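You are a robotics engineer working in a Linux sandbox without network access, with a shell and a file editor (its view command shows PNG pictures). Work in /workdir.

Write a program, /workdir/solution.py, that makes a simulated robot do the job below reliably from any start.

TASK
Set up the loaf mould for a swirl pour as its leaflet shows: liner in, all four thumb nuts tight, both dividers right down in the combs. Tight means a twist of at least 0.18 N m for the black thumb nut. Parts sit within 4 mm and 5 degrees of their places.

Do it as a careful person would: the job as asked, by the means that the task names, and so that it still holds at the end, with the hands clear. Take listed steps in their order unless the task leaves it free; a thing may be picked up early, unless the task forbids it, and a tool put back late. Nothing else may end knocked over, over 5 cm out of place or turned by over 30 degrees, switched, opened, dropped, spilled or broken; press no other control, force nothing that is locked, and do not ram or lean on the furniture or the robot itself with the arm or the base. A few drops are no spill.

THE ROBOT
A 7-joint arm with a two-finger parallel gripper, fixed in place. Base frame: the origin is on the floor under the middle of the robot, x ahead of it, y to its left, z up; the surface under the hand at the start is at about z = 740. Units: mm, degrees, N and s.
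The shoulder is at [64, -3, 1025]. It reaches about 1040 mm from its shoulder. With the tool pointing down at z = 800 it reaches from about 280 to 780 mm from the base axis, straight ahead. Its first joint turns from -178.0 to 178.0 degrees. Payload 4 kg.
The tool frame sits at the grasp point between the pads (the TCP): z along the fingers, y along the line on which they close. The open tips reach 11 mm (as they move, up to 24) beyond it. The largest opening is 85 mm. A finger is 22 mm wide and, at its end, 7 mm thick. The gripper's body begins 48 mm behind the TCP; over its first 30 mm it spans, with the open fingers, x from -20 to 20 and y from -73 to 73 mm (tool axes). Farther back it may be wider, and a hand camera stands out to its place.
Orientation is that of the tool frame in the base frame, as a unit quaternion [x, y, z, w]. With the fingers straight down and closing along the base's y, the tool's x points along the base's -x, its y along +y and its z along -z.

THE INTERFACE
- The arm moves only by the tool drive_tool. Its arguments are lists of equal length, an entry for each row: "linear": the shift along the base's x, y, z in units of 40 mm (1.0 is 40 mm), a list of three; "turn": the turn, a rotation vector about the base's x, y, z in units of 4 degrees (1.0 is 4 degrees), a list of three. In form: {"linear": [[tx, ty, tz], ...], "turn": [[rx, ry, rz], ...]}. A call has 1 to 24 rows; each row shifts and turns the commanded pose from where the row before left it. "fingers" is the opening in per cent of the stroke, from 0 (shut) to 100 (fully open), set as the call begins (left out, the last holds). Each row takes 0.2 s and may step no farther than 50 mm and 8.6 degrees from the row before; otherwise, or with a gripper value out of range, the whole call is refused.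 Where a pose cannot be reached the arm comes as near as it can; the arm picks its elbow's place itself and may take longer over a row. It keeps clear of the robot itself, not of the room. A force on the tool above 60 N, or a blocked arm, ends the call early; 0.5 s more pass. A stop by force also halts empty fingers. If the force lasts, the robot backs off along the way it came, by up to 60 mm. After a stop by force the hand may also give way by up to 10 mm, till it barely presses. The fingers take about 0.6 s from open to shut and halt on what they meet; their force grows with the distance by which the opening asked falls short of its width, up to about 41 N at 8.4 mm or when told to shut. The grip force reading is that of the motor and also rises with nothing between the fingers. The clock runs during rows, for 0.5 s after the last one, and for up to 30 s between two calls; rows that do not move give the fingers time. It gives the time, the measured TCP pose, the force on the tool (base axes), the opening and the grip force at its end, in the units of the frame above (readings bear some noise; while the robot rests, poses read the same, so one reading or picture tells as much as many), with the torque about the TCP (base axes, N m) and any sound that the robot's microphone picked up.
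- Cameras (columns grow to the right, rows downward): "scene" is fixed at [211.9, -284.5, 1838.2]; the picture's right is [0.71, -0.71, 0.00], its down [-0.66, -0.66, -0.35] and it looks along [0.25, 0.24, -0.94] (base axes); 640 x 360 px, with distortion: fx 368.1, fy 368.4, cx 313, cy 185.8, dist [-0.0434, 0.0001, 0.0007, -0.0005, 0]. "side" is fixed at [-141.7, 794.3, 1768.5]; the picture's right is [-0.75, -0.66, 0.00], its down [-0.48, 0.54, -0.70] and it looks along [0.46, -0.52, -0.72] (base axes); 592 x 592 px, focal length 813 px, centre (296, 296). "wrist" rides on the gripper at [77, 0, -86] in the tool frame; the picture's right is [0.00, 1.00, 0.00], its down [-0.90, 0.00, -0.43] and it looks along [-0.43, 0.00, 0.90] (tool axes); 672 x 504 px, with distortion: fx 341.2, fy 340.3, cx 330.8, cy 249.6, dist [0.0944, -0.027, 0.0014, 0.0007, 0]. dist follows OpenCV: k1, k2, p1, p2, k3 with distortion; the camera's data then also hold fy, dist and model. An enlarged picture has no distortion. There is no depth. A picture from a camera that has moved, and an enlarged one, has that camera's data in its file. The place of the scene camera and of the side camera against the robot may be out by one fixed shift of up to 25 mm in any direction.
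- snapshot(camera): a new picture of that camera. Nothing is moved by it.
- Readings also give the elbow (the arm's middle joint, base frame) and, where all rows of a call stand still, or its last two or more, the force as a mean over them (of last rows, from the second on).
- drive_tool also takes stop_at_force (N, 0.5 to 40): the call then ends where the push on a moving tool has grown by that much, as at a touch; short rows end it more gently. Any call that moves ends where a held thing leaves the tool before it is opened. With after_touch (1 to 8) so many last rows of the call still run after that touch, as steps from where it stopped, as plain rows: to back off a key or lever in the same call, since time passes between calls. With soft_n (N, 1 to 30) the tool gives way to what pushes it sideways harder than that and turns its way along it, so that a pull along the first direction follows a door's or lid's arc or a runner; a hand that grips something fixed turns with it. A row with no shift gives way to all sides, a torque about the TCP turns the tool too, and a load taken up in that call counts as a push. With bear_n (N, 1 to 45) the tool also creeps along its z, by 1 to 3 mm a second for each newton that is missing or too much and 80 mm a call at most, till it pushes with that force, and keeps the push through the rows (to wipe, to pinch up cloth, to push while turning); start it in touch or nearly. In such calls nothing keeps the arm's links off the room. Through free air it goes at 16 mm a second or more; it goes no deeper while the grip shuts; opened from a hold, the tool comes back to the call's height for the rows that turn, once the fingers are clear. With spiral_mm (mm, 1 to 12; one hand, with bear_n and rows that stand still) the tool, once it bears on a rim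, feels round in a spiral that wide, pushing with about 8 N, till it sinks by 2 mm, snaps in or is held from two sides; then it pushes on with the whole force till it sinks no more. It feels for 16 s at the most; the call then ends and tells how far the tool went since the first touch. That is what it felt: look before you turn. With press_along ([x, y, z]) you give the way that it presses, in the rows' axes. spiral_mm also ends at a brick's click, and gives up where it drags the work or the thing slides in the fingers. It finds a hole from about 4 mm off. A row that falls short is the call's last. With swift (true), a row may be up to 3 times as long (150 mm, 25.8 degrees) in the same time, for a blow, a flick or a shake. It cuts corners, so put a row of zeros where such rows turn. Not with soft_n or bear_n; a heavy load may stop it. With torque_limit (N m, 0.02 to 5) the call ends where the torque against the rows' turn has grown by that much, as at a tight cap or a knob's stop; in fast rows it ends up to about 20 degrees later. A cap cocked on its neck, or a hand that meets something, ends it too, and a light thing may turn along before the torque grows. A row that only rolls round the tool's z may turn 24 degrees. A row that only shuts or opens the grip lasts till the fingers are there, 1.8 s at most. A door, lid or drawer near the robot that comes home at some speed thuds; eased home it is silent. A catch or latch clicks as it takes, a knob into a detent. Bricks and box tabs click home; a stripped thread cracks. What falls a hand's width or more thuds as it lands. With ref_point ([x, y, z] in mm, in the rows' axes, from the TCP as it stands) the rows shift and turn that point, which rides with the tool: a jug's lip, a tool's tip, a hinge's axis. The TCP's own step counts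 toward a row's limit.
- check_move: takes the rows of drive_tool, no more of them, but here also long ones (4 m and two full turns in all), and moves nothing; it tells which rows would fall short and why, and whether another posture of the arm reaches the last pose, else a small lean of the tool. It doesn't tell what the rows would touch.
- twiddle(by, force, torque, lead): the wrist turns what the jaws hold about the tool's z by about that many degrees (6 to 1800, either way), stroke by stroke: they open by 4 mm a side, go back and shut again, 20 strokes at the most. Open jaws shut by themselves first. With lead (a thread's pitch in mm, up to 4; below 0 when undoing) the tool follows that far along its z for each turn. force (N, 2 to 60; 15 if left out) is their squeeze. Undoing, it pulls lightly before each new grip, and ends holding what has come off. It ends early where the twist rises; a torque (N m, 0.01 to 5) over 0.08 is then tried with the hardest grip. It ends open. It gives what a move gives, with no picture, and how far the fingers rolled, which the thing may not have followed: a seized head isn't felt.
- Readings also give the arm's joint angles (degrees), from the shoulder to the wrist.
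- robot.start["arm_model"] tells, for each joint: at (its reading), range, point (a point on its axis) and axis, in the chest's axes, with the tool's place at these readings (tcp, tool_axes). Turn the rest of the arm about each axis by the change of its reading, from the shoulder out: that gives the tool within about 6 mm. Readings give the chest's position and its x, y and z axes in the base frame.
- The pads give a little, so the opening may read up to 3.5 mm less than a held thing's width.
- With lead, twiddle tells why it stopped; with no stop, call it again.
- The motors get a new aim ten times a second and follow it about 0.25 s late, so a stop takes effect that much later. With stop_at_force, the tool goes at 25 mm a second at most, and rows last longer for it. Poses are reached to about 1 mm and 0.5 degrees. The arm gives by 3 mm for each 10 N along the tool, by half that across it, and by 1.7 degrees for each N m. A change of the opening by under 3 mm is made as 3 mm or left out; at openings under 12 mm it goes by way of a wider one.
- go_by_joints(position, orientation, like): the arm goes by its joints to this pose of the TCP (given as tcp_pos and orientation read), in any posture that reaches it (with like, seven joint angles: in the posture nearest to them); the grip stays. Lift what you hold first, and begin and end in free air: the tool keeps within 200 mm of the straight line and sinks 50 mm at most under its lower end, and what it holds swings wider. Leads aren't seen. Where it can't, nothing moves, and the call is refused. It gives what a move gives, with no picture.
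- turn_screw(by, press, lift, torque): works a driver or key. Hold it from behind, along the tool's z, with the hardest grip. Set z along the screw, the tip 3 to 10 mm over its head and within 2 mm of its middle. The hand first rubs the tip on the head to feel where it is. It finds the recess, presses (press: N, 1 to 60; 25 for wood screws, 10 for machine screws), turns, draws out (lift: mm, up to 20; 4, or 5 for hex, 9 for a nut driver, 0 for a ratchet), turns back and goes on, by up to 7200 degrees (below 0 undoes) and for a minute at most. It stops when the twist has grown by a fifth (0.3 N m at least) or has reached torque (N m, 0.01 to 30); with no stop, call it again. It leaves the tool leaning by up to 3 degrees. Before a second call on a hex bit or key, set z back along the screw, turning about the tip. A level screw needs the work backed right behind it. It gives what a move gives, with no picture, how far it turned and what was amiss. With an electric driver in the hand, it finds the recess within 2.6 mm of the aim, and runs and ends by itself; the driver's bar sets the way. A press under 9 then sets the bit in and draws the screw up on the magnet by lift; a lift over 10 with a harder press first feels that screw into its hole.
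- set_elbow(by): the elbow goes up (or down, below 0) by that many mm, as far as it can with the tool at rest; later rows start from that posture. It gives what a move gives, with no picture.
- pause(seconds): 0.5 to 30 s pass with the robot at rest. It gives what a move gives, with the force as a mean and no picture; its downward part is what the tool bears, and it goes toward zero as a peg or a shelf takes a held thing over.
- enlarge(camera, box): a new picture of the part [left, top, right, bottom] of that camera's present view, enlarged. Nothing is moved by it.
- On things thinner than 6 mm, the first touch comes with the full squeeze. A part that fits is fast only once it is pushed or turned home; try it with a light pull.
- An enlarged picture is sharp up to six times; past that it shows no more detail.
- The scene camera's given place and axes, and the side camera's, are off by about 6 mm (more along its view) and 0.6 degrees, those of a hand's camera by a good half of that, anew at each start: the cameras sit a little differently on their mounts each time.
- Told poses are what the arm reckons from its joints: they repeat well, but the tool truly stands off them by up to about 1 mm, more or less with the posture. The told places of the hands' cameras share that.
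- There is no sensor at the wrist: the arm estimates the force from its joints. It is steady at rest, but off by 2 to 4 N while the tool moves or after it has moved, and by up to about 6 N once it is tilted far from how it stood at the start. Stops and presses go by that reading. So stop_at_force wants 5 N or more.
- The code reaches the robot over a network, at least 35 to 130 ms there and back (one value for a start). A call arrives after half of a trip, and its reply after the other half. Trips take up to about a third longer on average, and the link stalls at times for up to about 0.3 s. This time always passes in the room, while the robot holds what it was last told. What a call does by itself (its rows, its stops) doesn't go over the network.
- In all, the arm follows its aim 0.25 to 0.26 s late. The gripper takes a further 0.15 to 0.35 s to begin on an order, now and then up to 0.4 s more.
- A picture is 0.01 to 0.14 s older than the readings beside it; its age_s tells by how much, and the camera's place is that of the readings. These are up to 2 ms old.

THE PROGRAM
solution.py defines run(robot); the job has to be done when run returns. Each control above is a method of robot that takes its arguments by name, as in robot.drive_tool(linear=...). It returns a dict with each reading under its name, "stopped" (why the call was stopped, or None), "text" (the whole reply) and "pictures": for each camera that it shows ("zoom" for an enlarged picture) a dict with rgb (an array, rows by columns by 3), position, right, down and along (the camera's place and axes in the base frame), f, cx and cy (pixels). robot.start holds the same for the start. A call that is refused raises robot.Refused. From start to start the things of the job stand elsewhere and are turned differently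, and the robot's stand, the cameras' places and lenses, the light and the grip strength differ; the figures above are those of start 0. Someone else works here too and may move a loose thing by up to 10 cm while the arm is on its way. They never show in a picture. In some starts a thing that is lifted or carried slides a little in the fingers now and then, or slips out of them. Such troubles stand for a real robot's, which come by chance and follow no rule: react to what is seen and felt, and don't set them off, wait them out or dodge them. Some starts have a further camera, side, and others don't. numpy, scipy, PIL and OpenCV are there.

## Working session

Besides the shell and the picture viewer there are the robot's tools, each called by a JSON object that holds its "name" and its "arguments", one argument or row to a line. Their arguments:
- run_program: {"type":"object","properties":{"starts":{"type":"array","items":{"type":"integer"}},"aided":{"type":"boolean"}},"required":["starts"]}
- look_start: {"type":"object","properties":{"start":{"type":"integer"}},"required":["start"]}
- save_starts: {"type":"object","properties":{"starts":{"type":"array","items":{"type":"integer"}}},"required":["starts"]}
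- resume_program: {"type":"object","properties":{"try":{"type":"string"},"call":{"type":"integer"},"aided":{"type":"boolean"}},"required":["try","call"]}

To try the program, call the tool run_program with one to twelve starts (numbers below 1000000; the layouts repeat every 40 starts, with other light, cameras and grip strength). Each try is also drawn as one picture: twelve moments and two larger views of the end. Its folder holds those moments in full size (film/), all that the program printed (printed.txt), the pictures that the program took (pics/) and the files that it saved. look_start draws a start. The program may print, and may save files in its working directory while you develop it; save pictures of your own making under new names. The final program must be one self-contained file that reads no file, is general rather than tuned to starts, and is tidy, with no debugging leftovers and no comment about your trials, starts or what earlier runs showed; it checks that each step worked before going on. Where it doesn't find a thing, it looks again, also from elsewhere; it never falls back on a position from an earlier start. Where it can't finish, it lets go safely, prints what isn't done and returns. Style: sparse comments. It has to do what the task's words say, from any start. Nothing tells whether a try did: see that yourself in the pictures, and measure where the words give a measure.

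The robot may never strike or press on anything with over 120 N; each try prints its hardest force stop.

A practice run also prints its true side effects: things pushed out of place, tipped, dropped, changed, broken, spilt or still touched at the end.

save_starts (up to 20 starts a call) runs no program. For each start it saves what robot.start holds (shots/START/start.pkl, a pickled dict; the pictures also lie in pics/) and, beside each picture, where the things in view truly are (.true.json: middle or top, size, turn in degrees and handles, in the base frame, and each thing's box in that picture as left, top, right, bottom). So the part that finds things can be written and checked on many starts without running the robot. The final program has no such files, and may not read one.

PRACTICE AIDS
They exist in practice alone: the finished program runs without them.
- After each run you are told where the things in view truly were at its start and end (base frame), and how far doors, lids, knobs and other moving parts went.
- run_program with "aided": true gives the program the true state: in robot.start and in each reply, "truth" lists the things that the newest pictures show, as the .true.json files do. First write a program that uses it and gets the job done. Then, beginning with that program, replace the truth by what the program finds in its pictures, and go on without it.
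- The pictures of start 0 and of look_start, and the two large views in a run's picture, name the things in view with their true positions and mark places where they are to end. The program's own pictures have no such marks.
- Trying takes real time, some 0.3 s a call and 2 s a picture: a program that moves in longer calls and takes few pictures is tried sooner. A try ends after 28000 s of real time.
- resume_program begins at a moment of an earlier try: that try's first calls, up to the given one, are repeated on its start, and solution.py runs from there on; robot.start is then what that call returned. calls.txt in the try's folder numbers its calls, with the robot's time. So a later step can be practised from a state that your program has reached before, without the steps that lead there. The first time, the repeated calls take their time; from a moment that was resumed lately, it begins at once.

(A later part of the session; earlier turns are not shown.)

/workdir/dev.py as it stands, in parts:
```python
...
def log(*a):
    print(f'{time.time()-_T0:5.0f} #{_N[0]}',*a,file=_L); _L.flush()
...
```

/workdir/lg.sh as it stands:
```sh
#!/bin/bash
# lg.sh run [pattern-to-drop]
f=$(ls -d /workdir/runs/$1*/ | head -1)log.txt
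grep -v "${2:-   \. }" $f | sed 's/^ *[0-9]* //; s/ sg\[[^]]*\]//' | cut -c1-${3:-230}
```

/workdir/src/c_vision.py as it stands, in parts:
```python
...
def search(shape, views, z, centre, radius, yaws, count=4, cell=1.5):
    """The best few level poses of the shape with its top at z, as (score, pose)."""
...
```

```bash
cd /workdir && python3 - <<'E'
import re,glob,numpy as np,collections
np.set_printoptions(precision=2,suppress=True)
S=collections.defaultdict(list)
for f in glob.glob('runs/037*/log.txt'):
    for l in open(f):
        m=re.search(r'again (\D+) \[(.*?)\] ([\d.]+)/(\d+) TRUTH \[(.*?)\] tilt (\d+)',l)
        if m: S[m[1]].append([*map(float,m[2].split()),float(m[3]),int(m[4]),*map(float,m[5].split()),int(m[6])])
for k,v in S.items():
    v=np.array(v); print(k,len(v),'max|d|',abs(v[:,:3]).max(0),'95%',np.percentile(abs(v[:,:3]),95,0),'share min/5%/med',np.percentile(v[v[:,4]>30,3],[0,5,50]),'seen',v[:,4].min(),v[:,4].max(),'truth sd',v[:,5:8].std(0),'tilts',collections.Counter(v[:,8]))
E
grep -c NUDGE runs/037*/log.txt | tr '\n' ' '; grep -n "opening\|let_go" old6/e_job.py | head; ./lg.sh 037_start110 NOTHING 200 | grep -B3 -A4 REFUSED | sed 's/F .* j / j /; s/  */ /g'; ./lg.sh 037_start120 | grep -A12 "placed liner" | head -30 | sed 's/  */ /g' | cut -c1-170
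```

```text
long wall 170 max|d| [1.03 2.12 1.23] 95% [0.8  0.34 0.83] share min/5%/med [0.27 0.77 0.98] seen 33.0 153.0 truth sd [1.17 1.03 0.65] tilts Counter({np.float64(0.0): 169, np.float64(4.0): 1})
short wall 138 max|d| [1.43 1.17 1.14] 95% [0.85 0.7  0.76] share min/5%/med [0.76 0.83 1.  ] seen 0.0 42.0 truth sd [1.08 0.92 0.65] tilts Counter({np.float64(0.0): 138})
liner 57 max|d| [0.87 2.66 0.65] 95% [0.59 0.32 0.57] share min/5%/med [0.75 0.81 0.93] seen 188.0 252.0 truth sd [0.82 0.93 0.58] tilts Counter({np.float64(0.0): 57})
comb 88 max|d| [0.98 1.31 0.66] 95% [0.54 0.54 0.54] share min/5%/med [0.8  0.83 0.97] seen 81.0 146.0 truth sd [0.92 0.69 0.58] tilts Counter({np.float64(0.0): 88})
thumb nut 112 max|d| [0.81 1.   0.79] 95% [0.44 0.55 0.62] share min/5%/med [0.6  0.67 0.84] seen 37.0 46.0 truth sd [0.83 0.56 0.74] tilts Counter({np.float64(0.0): 112})
divider 24 max|d| [0.99 3.69 0.6 ] 95% [0.62 3.36 0.5 ] share min/5%/med [0.3  0.31 0.77] seen 82.0 94.0 truth sd [0.64 2.93 0.62] tilts Counter({np.float64(0.0): 16, np.float64(8.0): 7, np.float64(4.0): 1})
runs/037_start105/log.txt:0 runs/037_start110/log.txt:0 runs/037_start111/log.txt:0 runs/037_start113/log.txt:0 runs/037_start114/log.txt:0 runs/037_start119/log.txt:0 runs/037_start120/log.txt:0 runs/037_start121/log.txt:1 12:    def __init__(self, side, point, width, depth, opening, entry, engaged, slides, drop=0, ledge=0,
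14:        self.side, self.point, self.width, self.depth, self.opening = side, point, width, depth, opening
154:        arm.open_to(way.opening)
163:        self.let_go(way.opening)
166:    def let_go(self, opening):
167:        self.arm.open_to(opening)
171:    def lay_down(self, hand, opening):
174:        self.let_go(opening)
181:        self.let_go(self.arm.gap + 9)
198:                    self.lay_down(spot @ nearer[1] @ nearer[0], way.opening)
#105 . drive 1 [-0.12 0.3 0.2 ] {} t 190.1 p 340.4 -250.5 1059.8 j -36 0 21 109 -21 61 65
#105 carried [-0.7 -0.2 -0.07][-0.18 -0.1 0.32] [-57. 0. -0. 108. -21. 61. 65.] [-35.8, -0.5, 21.0, 108.8, -20.7, 60.9, 64.9]
#108 . drive 9 [ 0.72 129.78 0.3 ] {} t 194.5 p 341.3 -120.7 1060.7 j -13 -15 18 120 -8 55 34
#108 REFUSED it found no way there; nothing moved
#108 REFUSED it found no way there; nothing moved
#109 . drive 1 [-0.18 -0.12 -0.7 ] {} t 195.6 p 341.2 -121.0 1059.6 j -13 -15 18 120 -8 55 34
#110 . drive 1 [-0.08 0.18 0.4 ] {} t 196.4 p 341.1 -120.9 1059.8 j -13 -15 18 120 -8 55 35
#110 carried [-0.1 0.08 0.18][ 0.13 0.6 -0.09] [-36. -13. -0. 120. -15. 57. 43.] [-12.6, -15.0, 18.0, 120.4, -8.4, 54.7, 34.7]
#113 . drive 8 [ -0.05 130.17 0.35] {} t 200.0 p 341.5 9.7 1061.0 j -10 -19 -9 122 -4 55 3
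#250 placed liner [ 3.4 -0.43 1.33][0.09 0.01 0.18] [476.17 -28.26 833.54 y84.65 t0.09] sh0.23/0.24/302 TRUTH [-47.9 -0.3 42.9] tilt 20/0.1 yaw -6.0
#253 carried [ 0.53 1. -0.08][0.34 0.15 0.07] [-33. -10. -0. 117. -15. 55. 40.] [-39.4, -9.7, -4.1, 116.8, -16.3, 55.8, 42.3]
#258 carried [-0.19 -0.05 -0.34][-0.16 0.37 0.2 ] [ 2. -16. 0. 121. 1. 53. -2.] [1.1, -15.9, -0.2, 121.3, 0.8, 52.3, -1.8]
#263 carried [0.3 0.32 0.39][-0.27 -0.1 0.18] [ 35. -9. 0. 116. 15. 56. -42.] [33.4, -9.0, -1.5, 116.2, 15.0, 55.6, -41.8]
#267 carried [-0.58 -0.22 -0.15][ 0.01 -0.13 -0.11] [ 19. 16. 0. 86. 3. 69. -20.] [22.7, 16.0, 6.0, 85.8, 1.3, 68.9, -17.4]
#271 carried [ 0.05 -0. 0.71][ 0.01 -0.13 -0.11] [ 1. 13. 0. 90. 0. 67. -1.] [8.1, 13.1, 9.8, 89.9, -2.6, 67.4, 2.1]
#275 carried [ 0.01 -0.7 -0.44][ 0.12 -0.24 -0.1 ] [-17. 16. -0. 86. -3. 68. 18.] [-7.2, 15.8, 13.8, 86.4, -7.7, 69.2, 22.4]
#277 mould [-0.03 0.09 0.22][-0.04 -0.07 0.05] 0.43/2530
#277 stock divider 174 0.94/394 hue 0.77 [420.1 239.3 800.23][-1.78 0.07 0.58] TRUTH [-0.1 -0.3 0.8] tilt 2/1.8 yaw 1.0
#277 stock divider 117 0.88/310 hue 0.68 [419.65 284.37 799.99][-1.9 0.12 0.58] TRUTH [ 0.3 -0.4 1. ] tilt 2/1.9 yaw 1.0
#277 stock liner 438 0.87/1196 hue 0.96 [471.77 -75.93 839.91][-16.53 -15.63 -94.78] TRUTH [0.1 0.2 0.1] tilt 20/20.2 yaw -6.0
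#277 no liner 275 0.73/1190 hue 0.86 [472.7 -67.13 836.77][-16.62 -15.73 -94.75] 
#277 spots
--
#315 placed liner [ 0.61 0.15 -0.52][-0.06 -0.1 0.04] [475.16 -30.70 832.02 y84.48 t0.10] sh0.91/0.93/305 TRUTH [-0.2 -0.8 0.5] tilt 0/0.1 yaw 175.0
#315 SAVE done5 315
#322 review [-0.11 -0.5 -0.34][ 0.03 -0.05 -0.03] 0.97/160 [0.1 0.07 0.18 0.05 0.05 0.04] TRUTH [-0.4 -0.3]
#322 again long wall [ 0.06 -0.1 0.31] 0.98/87 TRUTH [ 0. 0.2 -0. ] tilt 0/0.1 yaw 84.0
#322 again long wall [-0. 0.21 0.23] 0.99/76 TRUTH [-0.1 0.8 0.1] tilt 0/0.1 yaw -96.0
#322 again short wall [-0.85 0. 0.43] 0.80/25 TRUTH [ 1.2 -0. -0.1] tilt 0/0.1 yaw -96.0
#322 again short wall [0.74 0.19 0.18] 1.00/22 TRUTH [ 0.5 -0.9 0.1] tilt 0/0.1 yaw -96.0
#322 again liner [ 0.4 0.02 -0.24] 0.89/246 TRUTH [-0.4 -0.3 0.5] tilt 0/0.1 yaw 175.0
#328 cand comb 0.83 [533.78 -358.16 763.74 y-0.05 t0.14] sh0.84/0.64/360
#328 cand comb 0.82 [368.11 -357.83 764.06 y-0.09 t0.36] sh0.88/0.72/326
#328 cand comb 0.28 [487.46 -386.95 764.09 y-179.81 t0.06] sh0.31/0.24/360
#328 cand comb 0.27 [306.90 -418.30 764.25 y89.04 t0.02] sh0.13/0.17/278
#328 cand comb 0.27 [579.97 -386.88 763.58 y179.23 t0.05] sh0.31/0.24/351
```

```bash
cd /workdir; ls; wc -l src/*; cat mk.sh; cat src/a_geom.py src/b_shapes.py
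```

```text
__pycache__
cal.py
dev.py
e1.py
e10.py
e11.py
e12.py
e13.py
e14.py
e15.py
e16.py
e17.py
e18.py
e2.py
e3.py
e4.py
e5.py
e6.py
e7.py
e8.py
e9.py
ev.sh
geo1.py
ld.py
lg.sh
mk.sh
mont.py
old3
old4
old5
old6
pics
plot.py
rl.sh
runs
sb.py
shots
solution.py
src
st.py
start0
t1.py
t10.py
t11.py
t12.py
t13.py
t14.py
t15.py
t16.py
t17.py
t18.py
t19.py
t2.py
t20.py
t21.py
t22.py
t3.py
t4.py
t5.py
t6.py
t7.py
t8.py
t9.py
tru.py
v
vt.py
xlib.py
  100 src/a_geom.py
  153 src/b_shapes.py
  323 src/c_vision.py
  132 src/cc_seek.py
  154 src/d_arm.py
  433 src/e_job.py
  280 src/ee_rescue.py
  291 src/f_nuts.py
   31 src/g_run.py
 1897 total
#!/bin/bash
cd /workdir; cat src/[a-z]*_*.py dev.py "$@" > solution.py; python3 -m py_compile solution.py
import copy
import itertools

import cv2
import numpy as np
from numpy.lib.stride_tricks import sliding_window_view
from scipy.ndimage import gaussian_filter1d
from scipy.spatial.transform import Rotation


# ---------------------------------------------------------------- frames (mm, degrees)

SAME = np.eye(4)


def frame(p=(0, 0, 0), turn=(0, 0, 0)):
    T = np.eye(4)
    T[:3, :3] = cv2.Rodrigues(np.radians(np.asarray(turn, float)))[0]
    T[:3, 3] = p
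    return T


def shift(x, y, z):
    return frame((x, y, z))


def rx(a):
    return frame(turn=(a, 0, 0))


def ry(a):
    return frame(turn=(0, a, 0))


def rz(a):
    return frame(turn=(0, 0, a))


def inv(T):
    out = np.eye(4)
    out[:3, :3] = T[:3, :3].T
    out[:3, 3] = -T[:3, :3].T @ T[:3, 3]
    return out


def apply(T, points):
    return np.asarray(points, float) @ T[:3, :3].T + T[:3, 3]


def turn_of(T):
    return np.degrees(Rotation.from_matrix(T[:3, :3]).as_rotvec())


def yaw_of(T):
    return np.degrees(np.arctan2(T[1, 0] - T[0, 1], T[0, 0] + T[1, 1]))


def tilt_of(T):
    return np.degrees(np.arccos(np.clip(T[..., 2, 2], -1, 1)))


def wrap(a):
    return (a + 180) % 360 - 180


def norm(v):
    return np.linalg.norm(v, axis=-1)


def unit(v):
    return v / np.maximum(norm(v), 1e-9)[..., None]


def at(T, p):
    out = T.copy()
    out[:3, 3] = p
    return out


def level(T, z):
    return shift(*T[:2, 3], z) @ rz(yaw_of(T))


def box(x, y, z):
    return np.sort(np.array([x, y, z], float), axis=1).T


def corners(boxes):
    return np.array([p for solid in boxes for p in itertools.product(*solid.T)])


def clearance(ours, theirs):
    """At least how far two solids (pose, boxes) are apart; ours may have a stack of poses."""
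    T, a, b = inv(theirs[0]) @ ours[0], ours[1], theirs[1]
    own, other = np.broadcast_arrays(np.swapaxes(T[..., :3, :3], -1, -2), np.eye(3))
    across = [unit(np.cross(own, np.roll(other, k, -2)) + 1e-7) for k in range(3)]
    axes = np.swapaxes(np.concatenate([own, other, *across], -2), -1, -2)
    middle, half = (a.mean(1) @ own + T[..., None, :3, 3]) @ axes, (a[:, 1] - a[:, 0]) / 2 @ abs(own @ axes)
    gaps = [(abs(middle - (lo + hi)[None] / 2 @ axes) - half - (hi - lo)[None] / 2 @ abs(axes)).max(-1) for lo, hi in b]
    return np.min(gaps, (0, -1))

# ---------------------------------------------------------------- the parts
# A part's frame lies in the middle of its top face, x along its length, z up.

def rectangle(x0, x1, y0, y1):
    return [(x0, y0), (x1, y0), (x1, y1), (x0, y1)]


def ring(radius, count=12, x=0.0):
    angles = np.arange(count) * 2 * np.pi / count
    return [(x + radius * np.cos(a), radius * np.sin(a)) for a in angles]


def marks_along(a, b):
    count = max(1, int(1.8 * np.sqrt(norm(b - a))))
    return [a + (b - a) * (k + 1) / (count + 1) for k in range(count)]


def sides(outline, z):
    corners = np.c_[np.array(outline, float), np.full(len(outline), z)]
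    return [(a, b, np.cross(unit(b - a), (0, 0, 1))) for a, b in zip(corners, np.roll(corners, -1, 0))]


class Shape:
    """Its top outlines run with the part on their left; it outshines its surroundings in one of its colour mixes."""

    def __init__(self, name, mixes, outlines, boxes, size, bevel=0.0, prisms=None):
        self.name, self.mixes, self.size = name, np.float32(mixes), size
        self.boxes, self.bevel = np.array(boxes), bevel
        edges = [side for outline in outlines for side in sides(outline, 0)]
        marks = [(k, p - bevel * (out + (0, 0, 1)), unit(b - a), out)
                 for k, (a, b, out) in enumerate(edges) for p in marks_along(a, b)]
        self.edge, self.points, self.along, self.out = (np.array(m) for m in zip(*marks))
        self.wire = Wire(self, prisms or [(outlines[0], 0, -size[2])])
        self.middle = frame((self.boxes.min((0, 1)) + self.boxes.max((0, 1))) / 2)
        self.flips = [self.middle @ turn @ inv(self.middle) for turn in (SAME, ry(180), rx(180), rz(180))]

    def facing(self, eye):
        return True


class Wire:
    """All edges of a shape's prisms (outline, top, bottom), for a part in any pose and against any background."""

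    def __init__(self, shape, prisms):
        self.mixes, self.boxes, self.bevel = np.float32(ANY), shape.boxes, shape.bevel
        self.lines, up = [], np.array([0, 0, 1])
        for outline, top, bottom in prisms:
            rim, down = sides(outline, top), up * (bottom - top)
            for (a, b, out), (_, _, onward) in zip(rim, rim[1:] + rim[:1]):
                lines = [(a, b, out, up), (a + down, b + down, out, -up), (b, b + down, out, onward)]
                self.lines += lines if bottom < top else lines[:1]
        marks = [(k, p - self.bevel * (m + n), unit(b - a), unit(m + n), (m, n))
                 for k, (a, b, m, n) in enumerate(self.lines) for p in marks_along(a, b)]
        self.edge, self.points, self.along, self.out, self.faces = (np.array(m) for m in zip(*marks))
        self.spacing = (np.array([norm(b - a) for a, b, _, _ in self.lines]) / np.bincount(self.edge))[self.edge]

    def facing(self, eye):
        return (self.faces * unit(eye - self.points)[:, None]).sum(2).max(1) > 0.03


class Nut:
    """A twelve-sided knob on a round boss: its rims, and the lines down its flanks that make the silhouette."""

    name, size, bevel = 'thumb nut', (28, 28, 15), 0.0

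    def __init__(self):
        self.mixes = np.float32(ANY)
        self.boxes = np.array([box((-x, x), (-y, y), z) for radius, z in ((13.6, (0, -10)), (7, (-10, -15)))
                               for x, y in ring(radius, 32)[1:8]])
        marks = []
        for edge, (radius, count, z, face) in enumerate(((14, 12, 0, 1), (14, 12, -10, -1), (7, 16, -15, -1),
                                                         (3.4, 12, 0, 1), (3.4, 12, -15, -1))):
            for a, b, out in sides(ring(radius, count), z):
                faces = (out if radius > 5 else (0, 0, face), (0, 0, face))
                marks += [(edge, a + (b - a) * u, unit(b - a), out, faces) for u in ((.25, .75) if radius > 10 else (.5,))]
        for edge, radius, count, levels in ((5, 14, 12, (-1.5, -5, -8.5)), (6, 7, 16, (-11.5, -13.5))):
            for out in np.c_[ring(1, count), np.zeros(count)]:
                faces = [apply(rz(s * 180 / count), out) for s in (-1, 1)]
                marks += [(edge, radius * out + (0, 0, z), (0, 0, 1), out, faces) for z in levels]
        self.edge, self.points, self.along, self.out, self.faces = (np.array(m) for m in zip(*marks))

    def facing(self, eye):
        sight = unit(eye - self.points)
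        lit = (self.faces * sight[:, None]).sum(2)
        return np.where(self.edge < 5, lit.max(1) > 0.08, (lit.prod(1) < 0) & (abs(sight[:, 2]) < 0.9))


ANY = [(0.7, 0.7, 0.7), (-0.7, -0.7, -0.7), (1.5, 0, -1.5), (-1.5, 0, 1.5)]
PINE = [(2, 0, -1), (0, 0.8, 0.8)]
TABLE_Z = 740.0
WALL_Y, DADO_X, WALL_TOP = 39.5, 123.65, 69.0
ROD_X, ROD_Y, ROD_TOP = 135.0, 58.0, 97.0
RODS = [(sx * ROD_X, sy * ROD_Y) for sx in (-1, 1) for sy in (-1, 1)]

BASE = Shape('base', [(2, 0, -1)],
             [rectangle(-165, 165, -75, 75), rectangle(-145.8, 145.8, 33, 46)[::-1],
              rectangle(-145.8, 145.8, -46, -33)[::-1]],
             [box((-165, 165), (-75, 75), (-20, -8)), box((-165, 165), (-33, 33), (-20, 0))]
             + [box((s * x, s * 165), (s * y, s * 75), (-20, 0)) for s in (-1, 1) for x, y in ((-165, 46), (145.8, -75))]
             + [box((x - 4, x + 4), (y - 4, y + 4), (0, ROD_TOP)) for x, y in RODS],
             (330, 150, 20))
LONG = Shape('long wall', PINE,
             [[(-145, -6), (145, -6), (145, 6), (130.3, 6), (130.3, 2), (117, 2), (117, 6),
               (-117, 6), (-117, 2), (-130.3, 2), (-130.3, 6), (-145, 6)]],
             [box((-145, 145), (-6, 2), (-77, 0)), box((-117, 117), (2, 6), (-77, 0)),
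              box((130.3, 145), (2, 6), (-77, 0)), box((-145, -130.3), (2, 6), (-77, 0))],
             (290, 12, 77), 0.2)
SHORT = Shape('short wall', PINE, [rectangle(-37, 37, -6, 6)],
              [box((-37, 37), (-6, 6), (-69, 0))], (74, 12, 69), 0.3)
RIM, MOUTH = rectangle(-122.5, 122.5, -38.5, 38.5), rectangle(-113.3, 113.3, -29.3, 29.3)[::-1]
LINER = Shape('liner', [(0.5, -0.5, 1.3), (0.8, -1.6, 0.8), (0, 2, 0)], [RIM, MOUTH],
              [box((-116.5, 116.5), (-32.5, 32.5), (-73, -70))]
              + [part for s in (-1, 1) for wide, z in ((0, -73), (6, -3)) for part in (
                  box((-116.5 - wide, 116.5 + wide), (s * 29.3, s * (32.5 + wide)), (z, 0)),
                  box((s * 113.3, s * (116.5 + wide)), (-32.5 - wide, 32.5 + wide), (z, 0)))],
              (245, 77, 73), prisms=[(RIM, 0, -3), (MOUTH, 0, 0), (rectangle(-116.5, 116.5, -32.5, 32.5), -3, -73)])
COMB = Shape('comb', [(2, -1, -1)],
             [[(72, 11), (-72, 11), (-72, -11), (-26, -11), (-26, -40), (-11.9, -40), (-11.9, -22.5),
               (-8.1, -22.5), (-8.1, -40), (8.1, -40), (8.1, -22.5), (11.9, -22.5), (11.9, -40),
               (26, -40), (26, -11), (72, -11)], ring(4, x=-ROD_Y)[::-1], ring(4, x=ROD_Y)[::-1]],
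             [box((-72, 72), (-11, 11), (-14, 0)), box((-26, 26), (-40, -11), (-8, 0))],
             (144, 51, 14), prisms=[(rectangle(-72, 72, -11, 11), 0, -14), (rectangle(-26, 26, -40, -11), 0, -8)])
DIVIDER = Shape('divider', [(0.3, 0.5, 0.7)], [rectangle(-111.5, 111.5, -1.5, 1.5)],
                [box((-111.5, 111.5), (-1.5, 1.5), (-100, 0))], (223, 3, 100))
NUT = Nut()
BOARD = Shape('fittings board', [(2, 0, -2)], [rectangle(-160, 160, -125, 125)],
              [box((-160, 160), (-125, 125), (-11, 0))], (320, 250, 11), 0.5)
RACK = Shape('parts board', BOARD.mixes, [rectangle(-160, 160, -125, 125)],
             [*BOARD.boxes] + [box((-x, x), (y + s * slot, y + s * (slot + 6)), (0, 16)) for s in (-1, 1) for x, y, slot in
                               ((110, -95, 6.7), (80, -45, 2.2), (80, 0, 2.2), (100, 47.5, 6.7), (100, 97.5, 6.7))],
             BOARD.size, 0.5)
SLAB = np.array([box((-2000, 2000), (-2000, 2000), (-1000, 0))])
ANY_NUT = np.array([box((-14, 14), (-14, 14), (-20, 10))])
HOUSINGS = np.array([box((-56, 99), (-18, 18), (-130, -82)), box((-14, 14), (-70, 70), (-95, -55)),
                     box((30, 77), (-47, 47), (-167, -140)), box((-55, 55), (-55, 55), (-360, -215))])


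def tip_reach(gap):
    return 24.2 - 0.94 * (57.15 - np.sqrt(57.15 ** 2 - (gap / 2 - 5) ** 2))


def hand_boxes(gap):
    h, tip = gap / 2, tip_reach(gap)
    boxes = [box((-20, 20), (-45, 45), (-102, -48)), box((-39, 39), (-39, 39), (-215, -101))]
    for s in (-1, 1):
        boxes += [box((-11, 11), (s * h, s * (h + 7.5)), (tip - 40, tip)),
                  box((-11, 11), (s * h, s * (h + 14)), (tip - 45, tip - 18)),
                  box((-14, 14), (s * h, s * (h + 30)), (tip - 65, tip - 38)),
                  box((-20, 20), (s * (h + 4), s * (h + 22)), (-52, tip - 46)),
                  box((-20, 20), (s * min(h + 4, 14), s * (h + 22)), (-75, -52))]
    return np.array(boxes)
```

```bash
cd /workdir; cat src/e_job.py
```

```text
# ---------------------------------------------------------------- the mould

CLEAR_Z = 885.0
LEFT, MIDDLE, RIGHT = 260, -60, -390
ON_TABLE = (3, 3, .3, .05, .05, 1)


def opening_for(width):
    return min(width + 13, 85)


def grasp_at(x, y, width, depth, pitch, flip):
    """The hand over a top face with its fingertips this deep below it."""
    lean = np.radians(abs(pitch))
    height = tip_reach(width) * np.cos(lean) + 11 * np.sin(lean) - depth
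    return shift(0, y, 0) @ rz(flip) @ pointing_down((x, 0, height), 0, pitch)


class Way:
    """How a kind of part is taken and set in: heights are over its seat, slides (x, z, pitch) within the jaws."""

    def __init__(self, side, count, point, width, depth, entry, engaged, slides, drop=0, ledge=0,
                 pitches=(0,), turns=(0, 180)):
        self.side, self.count, self.width, self.depth, self.slides = side, count, width, depth, slides
        self.entry, self.engaged, self.drop, self.ledge, self.turns = entry, engaged, drop, ledge, turns
        self.grasps = [grasp_at(*point, width, depth, pitch, flip) for pitch in pitches for flip in (0, 180)]


ROUGH = ((0, -3, 3, -6, 6), (0, -4, -8), (0, -5, 5))
WAYS = {LONG: Way(LEFT, 2, (45, 0), 12, 20, 8, 5.5, (np.arange(-8.4, 8.5, 1.2), [0], [0]), ledge=22, turns=(0,)),
        SHORT: Way(LEFT, 2, (-5, 0), 12, 20, 69, 62,
                   (np.arange(-12, 12.1, 0.5), range(-16, 17), np.r_[-24:-10, -10:10:0.5, 10:25])),
        LINER: Way(RIGHT, 1, (40, 33.9), 9.2, 11, 69, 55, ROUGH, drop=9),
        COMB: Way(RIGHT, 2, (0, -14.5), 51, 11, 28, 2, ROUGH, turns=(0,), pitches=(0, -10, 10, -20, 20, -30, 30, 40, 48)),
        DIVIDER: Way(LEFT, 2, (45, 0), 3, 15, 80, 8,
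                     (np.arange(-12, 12.1, 0.5), range(-2, 3), np.arange(-2, 2.1, 0.5)), ledge=10)}


class Job:
    def __init__(self, robot):
        self.arm = Arm(robot)
        self.base, self.top, self.placed = None, TABLE_Z + 20, []
        self.held, self.grip, self.source = None, SAME, None
        self.boards, self.loose = {}, []

    def mould(self):
        return [(BASE, SAME)] + self.placed

    def solids(self):
        return [(self.base @ rel, shape.boxes, 0.0) for shape, rel in self.mould()]

    def in_mould(self, point):
        return (abs(apply(inv(self.base), point)[:2]) < (165, 75)).all()

    def travel(self, T):
        """Up, across and down; with small things or none in the hand, across by the joints."""
        arm = self.arm
        askew = abs(arm.reply['joint angles'][2]) > 15 and self.held in (None, NUT)
        if askew or norm((T - arm.pose)[:2, 3]) > 15 or norm(turn_of(T @ inv(arm.pose))) > 20:
            z = CLEAR_Z + (75 if self.held in (None, NUT) else max(self.held.size[2], 25))
            z += 40 * (max(slant(arm.pose), slant(T)) > 34)
            up, over = [arm.eased(at(P, (*P[:2, 3], max(P[2, 3], z)))) for P in (arm.pose, T)]
            if self.held not in (None, NUT):
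                return arm.go(up, over, T)
            if norm((up - arm.pose)[:3, 3]) > 5:
                arm.go(up)
            arm.swing(over)
        if norm((T - arm.pose)[:3, 3]) > 2 or norm(turn_of(T @ inv(arm.pose))) > 2:
            arm.go(T)

    def overlook(self, y, count=2):
        views = []
        for x, aside, pitch in ((560, 30, 22), (380, -30, 18), (420, 30, 0), (490, -50, 24))[:count]:
            self.travel(self.arm.drawn_in(pointing_down((x, y + aside, 1090), 0, pitch)))
            views.append(self.arm.look())
        return views

    def survey(self):
        """Finds the bare base and calibrates the hand camera on it."""
        arm = self.arm
        for x, aside in ((440, 0), (400, 80), (480, -80)):
            self.travel(pointing_down((x, MIDDLE + aside, 1150), 0, 25.5))
            views = [arm.look()]
            _, base = search(BASE, views, self.top, (500, MIDDLE), 250, np.arange(0, 180, 1.5), 1)[0]
            fit = Fit([(BASE, SAME)], base, views, (5, 5, 5, .3, .3, 2))
            log('base', pf(fit))
            if fit.share < 0.4:
                continue
            for y, z, yaw, pitch in ((70, 200, 90, 0), (0, 150, 90, 30), (110, 200, 0, 0), (-110, 200, 0, 0),
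                                     (0, 150, -90, 30), (-70, 200, -90, 0)):
                self.travel(arm.drawn_in(pointing_down(fit.T[:3, 3] + (0, y, z), yaw, pitch)))
                views.append(arm.look())
            mend, base, share = calibrate(views, fit.T)
            log('cal', p6(mend), pz(base), share)
            if share > 0.75:
                arm.mend, self.base, self.top = mend, base, base[2, 3]
                self.boards = {shape: self.find_board(shape, y) for shape, y in ((BOARD, RIGHT), (RACK, LEFT))}
                return
        raise Trouble('the base is not in sight')

    def check_mould(self, views, others=()):
        """Takes the mould's pose afresh; False if it is not about where it was."""
        for count, widths, least in ((None, WIDTHS, 0.4), (None, (20, 12) + WIDTHS, 0.4), (1, WIDTHS, 0.55)):
            fit = Fit(self.mould()[:count], level(self.base, self.top), views, ON_TABLE,
                      [*others, *self.solids()[1:]] if count else others, widths)
            log('  mould', p6(inv(self.base) @ fit.T), f'{fit.share:.2f}/{fit.seen}')
            draw(fit, f'm{_N[0]}')
            if fit.share > least:
                self.base = fit.T
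                return True
        return False

    def find_mould(self):
        for count in (2, 4):
            views = self.overlook(self.base[1, 3], count)
            yaws = yaw_of(self.base) + np.arange(-60, 60, 1.5)
            known = self.base
            for _, self.base in search(BASE, views, self.top, known[:2, 3], 160, yaws, 2):
                if self.check_mould(views):
                    return
            self.base = known
        raise Trouble('the mould is not in sight')

    def review(self):
        """Measures the base and its parts afresh, as they shift within their play; gives the parts that are amiss."""
        for _ in range(2):
            views, amiss = [], []
            for end in sorted((-1, 1), key=lambda end: -end * apply(inv(self.base), self.arm.pose[:3, 3])[0]):
                stand = apply(self.base, (125 * end, 20 * end, 200)) - (32, 0, 0)
                self.travel(self.arm.drawn_in(pointing_down(stand, 0, 25.5)))
                views.append(self.arm.look())
            fit = Fit([(BASE, SAME)], level(self.base, self.top), views, ON_TABLE, self.solids()[1:], (10,) + WIDTHS)
            log('review', p6(inv(self.base) @ fit.T), f'{fit.share:.2f}/{fit.seen}', fit.sigma, base_truth(self, fit.T))
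            draw(fit, f'r{_N[0]}')
            if fit.share > 0.5:
                break
            self.find_mould()
        else:
            return amiss
        poses, self.base = self.solids(), fit.T
        for k, (shape, rel) in enumerate(self.placed):
            fit = Fit([(shape, SAME)], poses[k + 1][0], views, (1, 1, .3, .2, .2, .3), poses[:k + 1] + poses[k + 2:])
            log('  again', shape.name, (inv(self.base) @ fit.T - rel)[:3, 3], f'{fit.share:.2f}/{fit.seen}', held_truth(self, fit.T, shape))
            if fit.share > 0.4:
                self.placed[k] = shape, level(inv(self.base) @ fit.T, rel[2, 3])
            elif fit.seen > 30:
                amiss.append((shape, rel))
        return amiss

    def true_up(self):
        """Nudges long walls that lean out of their grooves upright; gives the names of the parts still amiss."""
        amiss = self.review()
        leaning = [rel for shape, rel in amiss if shape is LONG]
        for rel in leaning:
            log('NUDGE')
            hand = min((grasp_at(0, -13, 0, 12, 0, flip) for flip in (0, 180)), key=lambda g: self.strain(self.base @ rel @ g))
            beside, against = (self.base @ rel @ shift(0, y, 0) @ hand for y in (-17, 0))
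            self.travel(shift(0, 0, 50) @ beside)
            self.arm.open_to(0)
            self.arm.go(beside, against, stop_at_force=8, step=4)
            self.arm.go(at(beside, (*beside[:2, 3], self.arm.pose[2, 3])), shift(0, 0, 50) @ beside)
            self.arm.open_to(85)
        return [shape.name for shape, _ in (self.review() if leaning else amiss)]

    def find_board(self, shape, y):
        for count in (2, 4):
            views = self.overlook(y, count)
            _, T = search(shape, views, self.top - 20 + shape.size[2], (500, y), 220, np.arange(-45, 45, 1.5), 1)[0]
            fit = Fit([(shape, SAME)], T, views, (3, 3, .3, .1, .1, 2), self.solids())
            log('board', shape.name, pf(fit))
            if fit.share > 0.35:
                return fit.T
        raise Trouble(f'the {shape.name} is not in sight')

    def bounds(self):
        """The table, the plane that the leaflets stand behind and the room's wall, each with its z into the open."""
        rack, board = (self.boards[shape][:3, 3] for shape in (RACK, BOARD))
        return [shift(0, 0, self.top - 20), frame((rack + board) / 2 + (200, 0, 0)) @ ry(-66), frame(board - (0, 285, 0)) @ rx(-90)]

    def furniture(self):
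        return [(T, SLAB, 0) for T in self.bounds()] + [(T, shape.boxes, 0) for shape, T in self.boards.items()]

    def find(self, shape):
        """The pose of an upright loose part, or None; of those that show about equally well, the nearest."""
        way = WAYS[shape]
        views, found = self.overlook(way.side), []
        for score, T in search(shape, views, self.top - 20 + BOARD.size[2] + shape.size[2], (520, way.side), 290,
                               np.arange(0, 360 / len(way.turns), 1.5), 5):
            fit = Fit([(shape, SAME)], T, views, (3, 3, .7, .3, .3, 1.5), self.solids())
            log('  cand', shape.name, f'{score:.2f}', pf(fit))
            if fit.share > 0.5 and score * fit.share > 0.3 and not self.in_mould(T[:3, 3]):
                found.append((score * fit.share ** 3, fit.T))
        good = [T for worth, T in found if worth > 0.7 * max(f[0] for f in found)]
        return min(good, key=lambda T: norm(T[:3, 3] - self.arm.shoulder), default=None)

    def strain(self, hand):
        """How much this pose twists the wrist; infinite if the arm cannot work there."""
        arm = self.arm
        return abs(arm.posture(hand)[6]) if arm.reaches(hand) and arm.reaches(shift(0, 0, 40) @ hand) else np.inf

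    def usual_grasps(self, shape, place):
        """For each usual grasp, its cost at the place and the part's turn there."""
        way, goal = WAYS[shape], self.base @ place
        return [(*min((self.strain(goal @ rz(turn) @ grasp) + 30 * slant(grasp), turn) for turn in way.turns), grasp)
                for grasp in way.grasps]

    def close_on(self, shape, T, grasp, width):
        arm, hover = self.arm, self.arm.pose
        arm.open_to(opening_for(width))
        arm.go(T @ grasp @ shift(0, 0, -WAYS[shape].depth - 10), T @ grasp, stop_at_force=10)
        if not arm.stopped and arm.shut_on(width):
            self.held, self.grip, self.source = shape, inv(grasp), arm.pose
            arm.rise(30)
            return True
        self.let_go(opening_for(width))
        arm.go(hover)
        return False

    def take(self, shape, T, place):
        """Takes an upright part; gives its place as it is held, or None."""
        arm, way = self.arm, WAYS[shape]
        cost, turn, grasp = min(((cost + self.strain(T @ grasp), turn, grasp)
                                 for cost, turn, grasp in self.usual_grasps(shape, place)), key=lambda o: o[0])
        if cost == np.inf:
            return None
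        self.travel(arm.drawn_in(shift(0, 0, 70) @ T @ grasp))
        fit = Fit([(shape, SAME)], T, [arm.look()], (3, 3, .3, .2, .2, 1), self.solids(), (10, 4, 2, 1.5))
        log('hover', shape.name, pf(fit))
        draw(fit, f'f{_N[0]}')
        return place @ rz(turn) if fit.share > 0.5 and self.close_on(shape, fit.T, grasp, way.width) else None

    def let_go(self, opening):
        self.arm.open_to(opening)
        self.held = None
        self.arm.go(self.arm.pose @ shift(0, 0, -30), step=12)

    def carry(self, T, floor=CLEAR_Z):
        """Up, round by the joints and down, with the hand and its load over the floor and off the leaflets."""
        arm = self.arm
        points = corners(np.concatenate([hand_boxes(85), HOUSINGS]))
        if self.held:
            points = np.concatenate([points, apply(self.grip, corners(self.held.boxes))])

        def aloft(P):
            for plane in [shift(0, 0, floor - 10)] + self.bounds()[1:]:
                P = frame(plane[:3, 2] * max(10 - apply(inv(plane) @ P, points)[:, 2].min(), 0)) @ P
            return arm.drawn_in(P)

        first, last = (arm.posture(aloft(P)) for P in (arm.pose, T))
        arc = np.linspace(first, last, int(abs(last - first).max() / 7) + 2)
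        arm.go(*[aloft(arm.pose_at(joints)) for joints in arc], step=30)
        if abs(arm.reply['joint angles'][2]) > 15 and not self.held:
            arm.swing(aloft(T))
        arm.go(T, step=20)
        log('carried', p6(inv(T) @ arm.pose), arm.posture(T).round(), arm.reply['joint angles'])

    def put_back(self):
        """Lowers the held part to where it came from and lets it settle between the fingers."""
        self.carry(shift(0, 0, 60) @ self.source)
        self.arm.go(shift(0, 0, -5) @ self.source, stop_at_force=10, step=4)
        self.arm.open_to(self.arm.gap + 4)
        self.let_go(self.arm.gap + 9)

    def size_up(self):
        """Looks how the part sits in the fingers and where the mould is; False if the mould has been moved."""
        arm, shape, way = self.arm, self.held, WAYS[self.held]
        views, stand = [arm.look()], arm.pose
        if shape in (SHORT, DIVIDER):
            for side in (-1, 1):
                arm.go(stand @ shift(7 * side, 3 * side, 0), stop_at_force=10)
                views.append(arm.look())
            seen = [view.from_hand() for view in views]
            slid = slide_of(shape.wire, self.grip, seen, way.slides)
            part = Fit([(shape.wire, SAME)], slid, seen, (.5, .1, .2, .1, .2, .3), widths=(2.5, 2, 1.5))
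        else:
            sigma, widths = ((1, .3, .1, .1, .05, .3), (2.5, 2, 1.5)) if way.ledge else ((1, .3, .7, 1, 1.5, .3), WIDTHS)
            fits = [Fit([(shape, SAME)], self.grip @ shift(x, 0, z) @ ry(pitch), [views[0].from_hand()], sigma, (), widths)
                    for x, z, pitch in itertools.product(*way.slides)]
            part = max(fits, key=lambda fit: fit.worth - 0.3 * norm((fit.T - self.grip)[:3, 3]))
        self.grip = part.T
        log('size', shape.name, 'grip', p6(rx(180) @ self.grip), f'{part.share:.2f}/{part.by_edge:.2f}/{part.seen}', held_truth(self, arm.pose @ part.T))
        draw(part, f'h{_N[0]}')
        if shape in (SHORT, DIVIDER) and (part.share < 0.6 or slant(self.grip) > 15):
            raise Askew
        return self.check_mould(views, [(view.hand @ part.T, shape.boxes, 1) for view in views])

    def above(self, place, height):
        return self.base @ shift(0, 0, height) @ place @ inv(self.grip)

    def height(self, place):
        return (inv(self.base) @ self.arm.pose @ self.grip)[2, 3] - place[2, 3]

    def level_off(self, place):
        """Rests the held slab on the ledge beside its slot, which undoes any sag and tells how low it hangs."""
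        arm, way = self.arm, WAYS[self.held]
        ledge = shift(0, -np.sign(place[1, 3]) * way.ledge, 0) @ place
        arm.go(self.above(ledge, self.height(place)))
        arm.go(self.above(ledge, way.entry - 10), stop_at_force=8, step=4)
        log('ledge', self.height(place) - way.entry)
        if arm.stopped:
            part = arm.pose @ self.grip
            part = part @ ry(np.degrees(np.arcsin(part[2, 0])))
            self.grip = inv(arm.pose) @ shift(0, 0, way.entry - self.height(place)) @ part
        arm.go(self.above(ledge, way.entry + 6))

    def hook_in(self, place):
        """Lowers one corner of the held part and slides it home, which leaves all the play to the other corners."""
        (x, y, _), (length, width, depth) = np.sign(inv(self.grip)[:3, 3].round()), self.held.size
        if self.held is DIVIDER:
            corner, tilt = (x * length / 2, 0, 15 - depth), (0, 5 * x, 0)
            steps = ((-3, 4, 1), (-3, -15, 1), (2, -15, 1), (2.2, -15, .6), (2.4, -15, .2), (2.5, -15, -.2), (.7, -20, 0))
        else:
            corner, tilt = (-x * (length / 2 - 6), -y * (width / 2 - 6), -depth), (8 * y, -2.3 * x, 0)
            steps = ((-3.5, 5, 1), (-3.5, -5, 1), (2, -5, 1), (2, -7, .5), (2, -10, 0), (0, -14, 0))
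        poses = [self.above(place @ frame(corner + out * np.sign(corner) * (1, 1, 0), np.multiply(tilt, share)) @ inv(frame(corner)),
                            WAYS[self.held].entry + z) for out, z, share in steps]
        self.arm.go(poses[0], step=4)
        self.arm.go(*poses[1:], step=2, stop_at_force=12)

    def over(self, place):
        return self.above(place, max(WAYS[self.held].entry + 45, ROD_TOP + 20 + self.held.size[2] - place[2, 3]))

    def set_in(self, place):
        arm, way, hooked = self.arm, WAYS[self.held], self.held in (LINER, DIVIDER)
        for _ in range(4):
            self.travel(self.over(place))
            if not (self.check_mould([arm.look()], [(arm.pose @ self.grip, self.held.boxes, 4)]) if way.ledge else self.size_up()):
                self.find_mould()
                continue
            if way.ledge:
                self.level_off(place)
            arm.go(self.above(place, way.entry + 6), stop_at_force=12)
            if not self.size_up():
                continue
            log('REL', p6(inv(self.base @ place) @ arm.pose @ self.grip))
            if hooked:
                self.hook_in(place)
            else:
                arm.go(self.above(place, way.entry + 4))
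            if not arm.stopped:
                arm.go(self.above(place, way.drop or -2), stop_at_force=8, step=4)
            log('height', self.height(place))
            before = np.inf
            while not hooked and way.engaged < self.height(place) < before - 2:
                before = self.height(place)
                arm.bear(12, 3, spiral_mm=3 if before > way.entry - 3 else 2)
                log('height spiral', self.height(place))
            if self.height(place) < way.engaged:
                if self.height(place) > way.drop + 2:
                    arm.bear(18, 20)
                    log('height push', self.height(place))
                return
            if self.held in (SHORT, LONG):
                break
        raise Askew

    def examine(self, shape, place):
        """The pose of a part that is about in its place, seen from two sides; None if it is not there."""
        arm, views = self.arm, []
        stand = at(arm.pose, (*arm.pose[:2, 3], self.top + place[2, 3] + 100))
        for side in (-65, 65):
            arm.go(arm.drawn_in(at(stand, (*arm.pose[:2, 3], stand[2, 3]))), arm.drawn_in(stand @ shift(0, side, 0)), fingers=100)
            views.append(arm.look())
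        if not self.check_mould(views, [(self.base @ place, shape.boxes, 1)]):
            return None
        fits = [Fit([(shape, SAME)], self.base @ shift(0, 0, z) @ place, views, (1.5, 1.5, 2, .7, .7, .5), self.solids())
                for z in (0, 5, 10, 20)]
        fit = max(fits, key=lambda f: round(f.share * 5))
        log('placed', shape.name, p6(inv(self.base @ place) @ fit.T), pf(fit), held_truth(self, fit.T, shape))
        draw(fit, f'p{_N[0]}')
        return fit.T if fit.share > 0.5 else None

    def is_at(self, shape, T, place):
        return any(norm(apply(T - self.base @ place @ rz(turn), shape.points)).max() < 3 for turn in WAYS[shape].turns)

    def accept(self, shape, T, place):
        """Counts the part as fitted if T is its place."""
        if not self.is_at(shape, T, place):
            return False
        self.placed.append((shape, level(inv(self.base) @ T, place[2, 3])))
        save(self, f'done{len(self.placed)}')
        return True

    def fit_part(self, shape, place):
        T, amiss = self.find(shape), WAYS[shape].side
        for _ in range(8):
            try:
                goal = None if T is None else self.take(shape, T, place)
                goal = Rescue(self, shape, place).fetch(amiss) if goal is None else goal
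                if goal is None:
                    return
                save(self, f'held{len(self.placed)}')
                try:
                    self.set_in(goal)
                    self.let_go(opening_for(WAYS[shape].width))
                    T = self.examine(shape, goal)
                except Askew:
                    log('ASKEW')
                    self.put_back()
                    T = None
                if T is not None and self.accept(shape, T, goal):
                    return
            except Slipped:
                log('SLIPPED', shape.name)
                self.held, T = None, None
                save(self, f'slip{_N[0]}')
                self.arm.pause(2)
            amiss = self.arm.pose[1, 3]
        raise Trouble(f'the {shape.name} does not stay in its place')

    def spanning(self, shape, local, near, z):
        """The level place whose x runs between the two points of the placed shapes that lie nearest to `near`."""
        points = np.concatenate([apply(rel, local) for s, rel in self.placed if s is shape])
        a, b = (points[norm(points[:, :2] - n).argmin()] for n in near)
        return shift(*(a + b)[:2] / 2, z) @ rz(np.degrees(np.arctan2(*(b - a)[1::-1])))

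    def long_wall(self, side):
        self.fit_part(LONG, shift(0, side * WALL_Y, WALL_TOP) @ rz(90 + 90 * side))

    def short_wall(self, end):
        self.fit_part(SHORT, self.spanning(LONG, [(-DADO_X, 2, 0), (DADO_X, 2, 0)],
                                           [(end * DADO_X, -WALL_Y), (end * DADO_X, WALL_Y)], WALL_TOP))

    def liner(self):
        self.fit_part(LINER, shift(0, 0, LINER.size[2]))

    def comb(self, end):
        self.fit_part(COMB, shift(end * (ROD_X + 0.2), 0, WALL_TOP + COMB.size[2]) @ rz(-90 * end))

    def divider(self, side):
        self.fit_part(DIVIDER, self.spanning(COMB, [(-10, -28, 0), (10, -28, 0)],
                                             [(-107, 10 * side), (107, 10 * side)], 3 + DIVIDER.size[2]))
```

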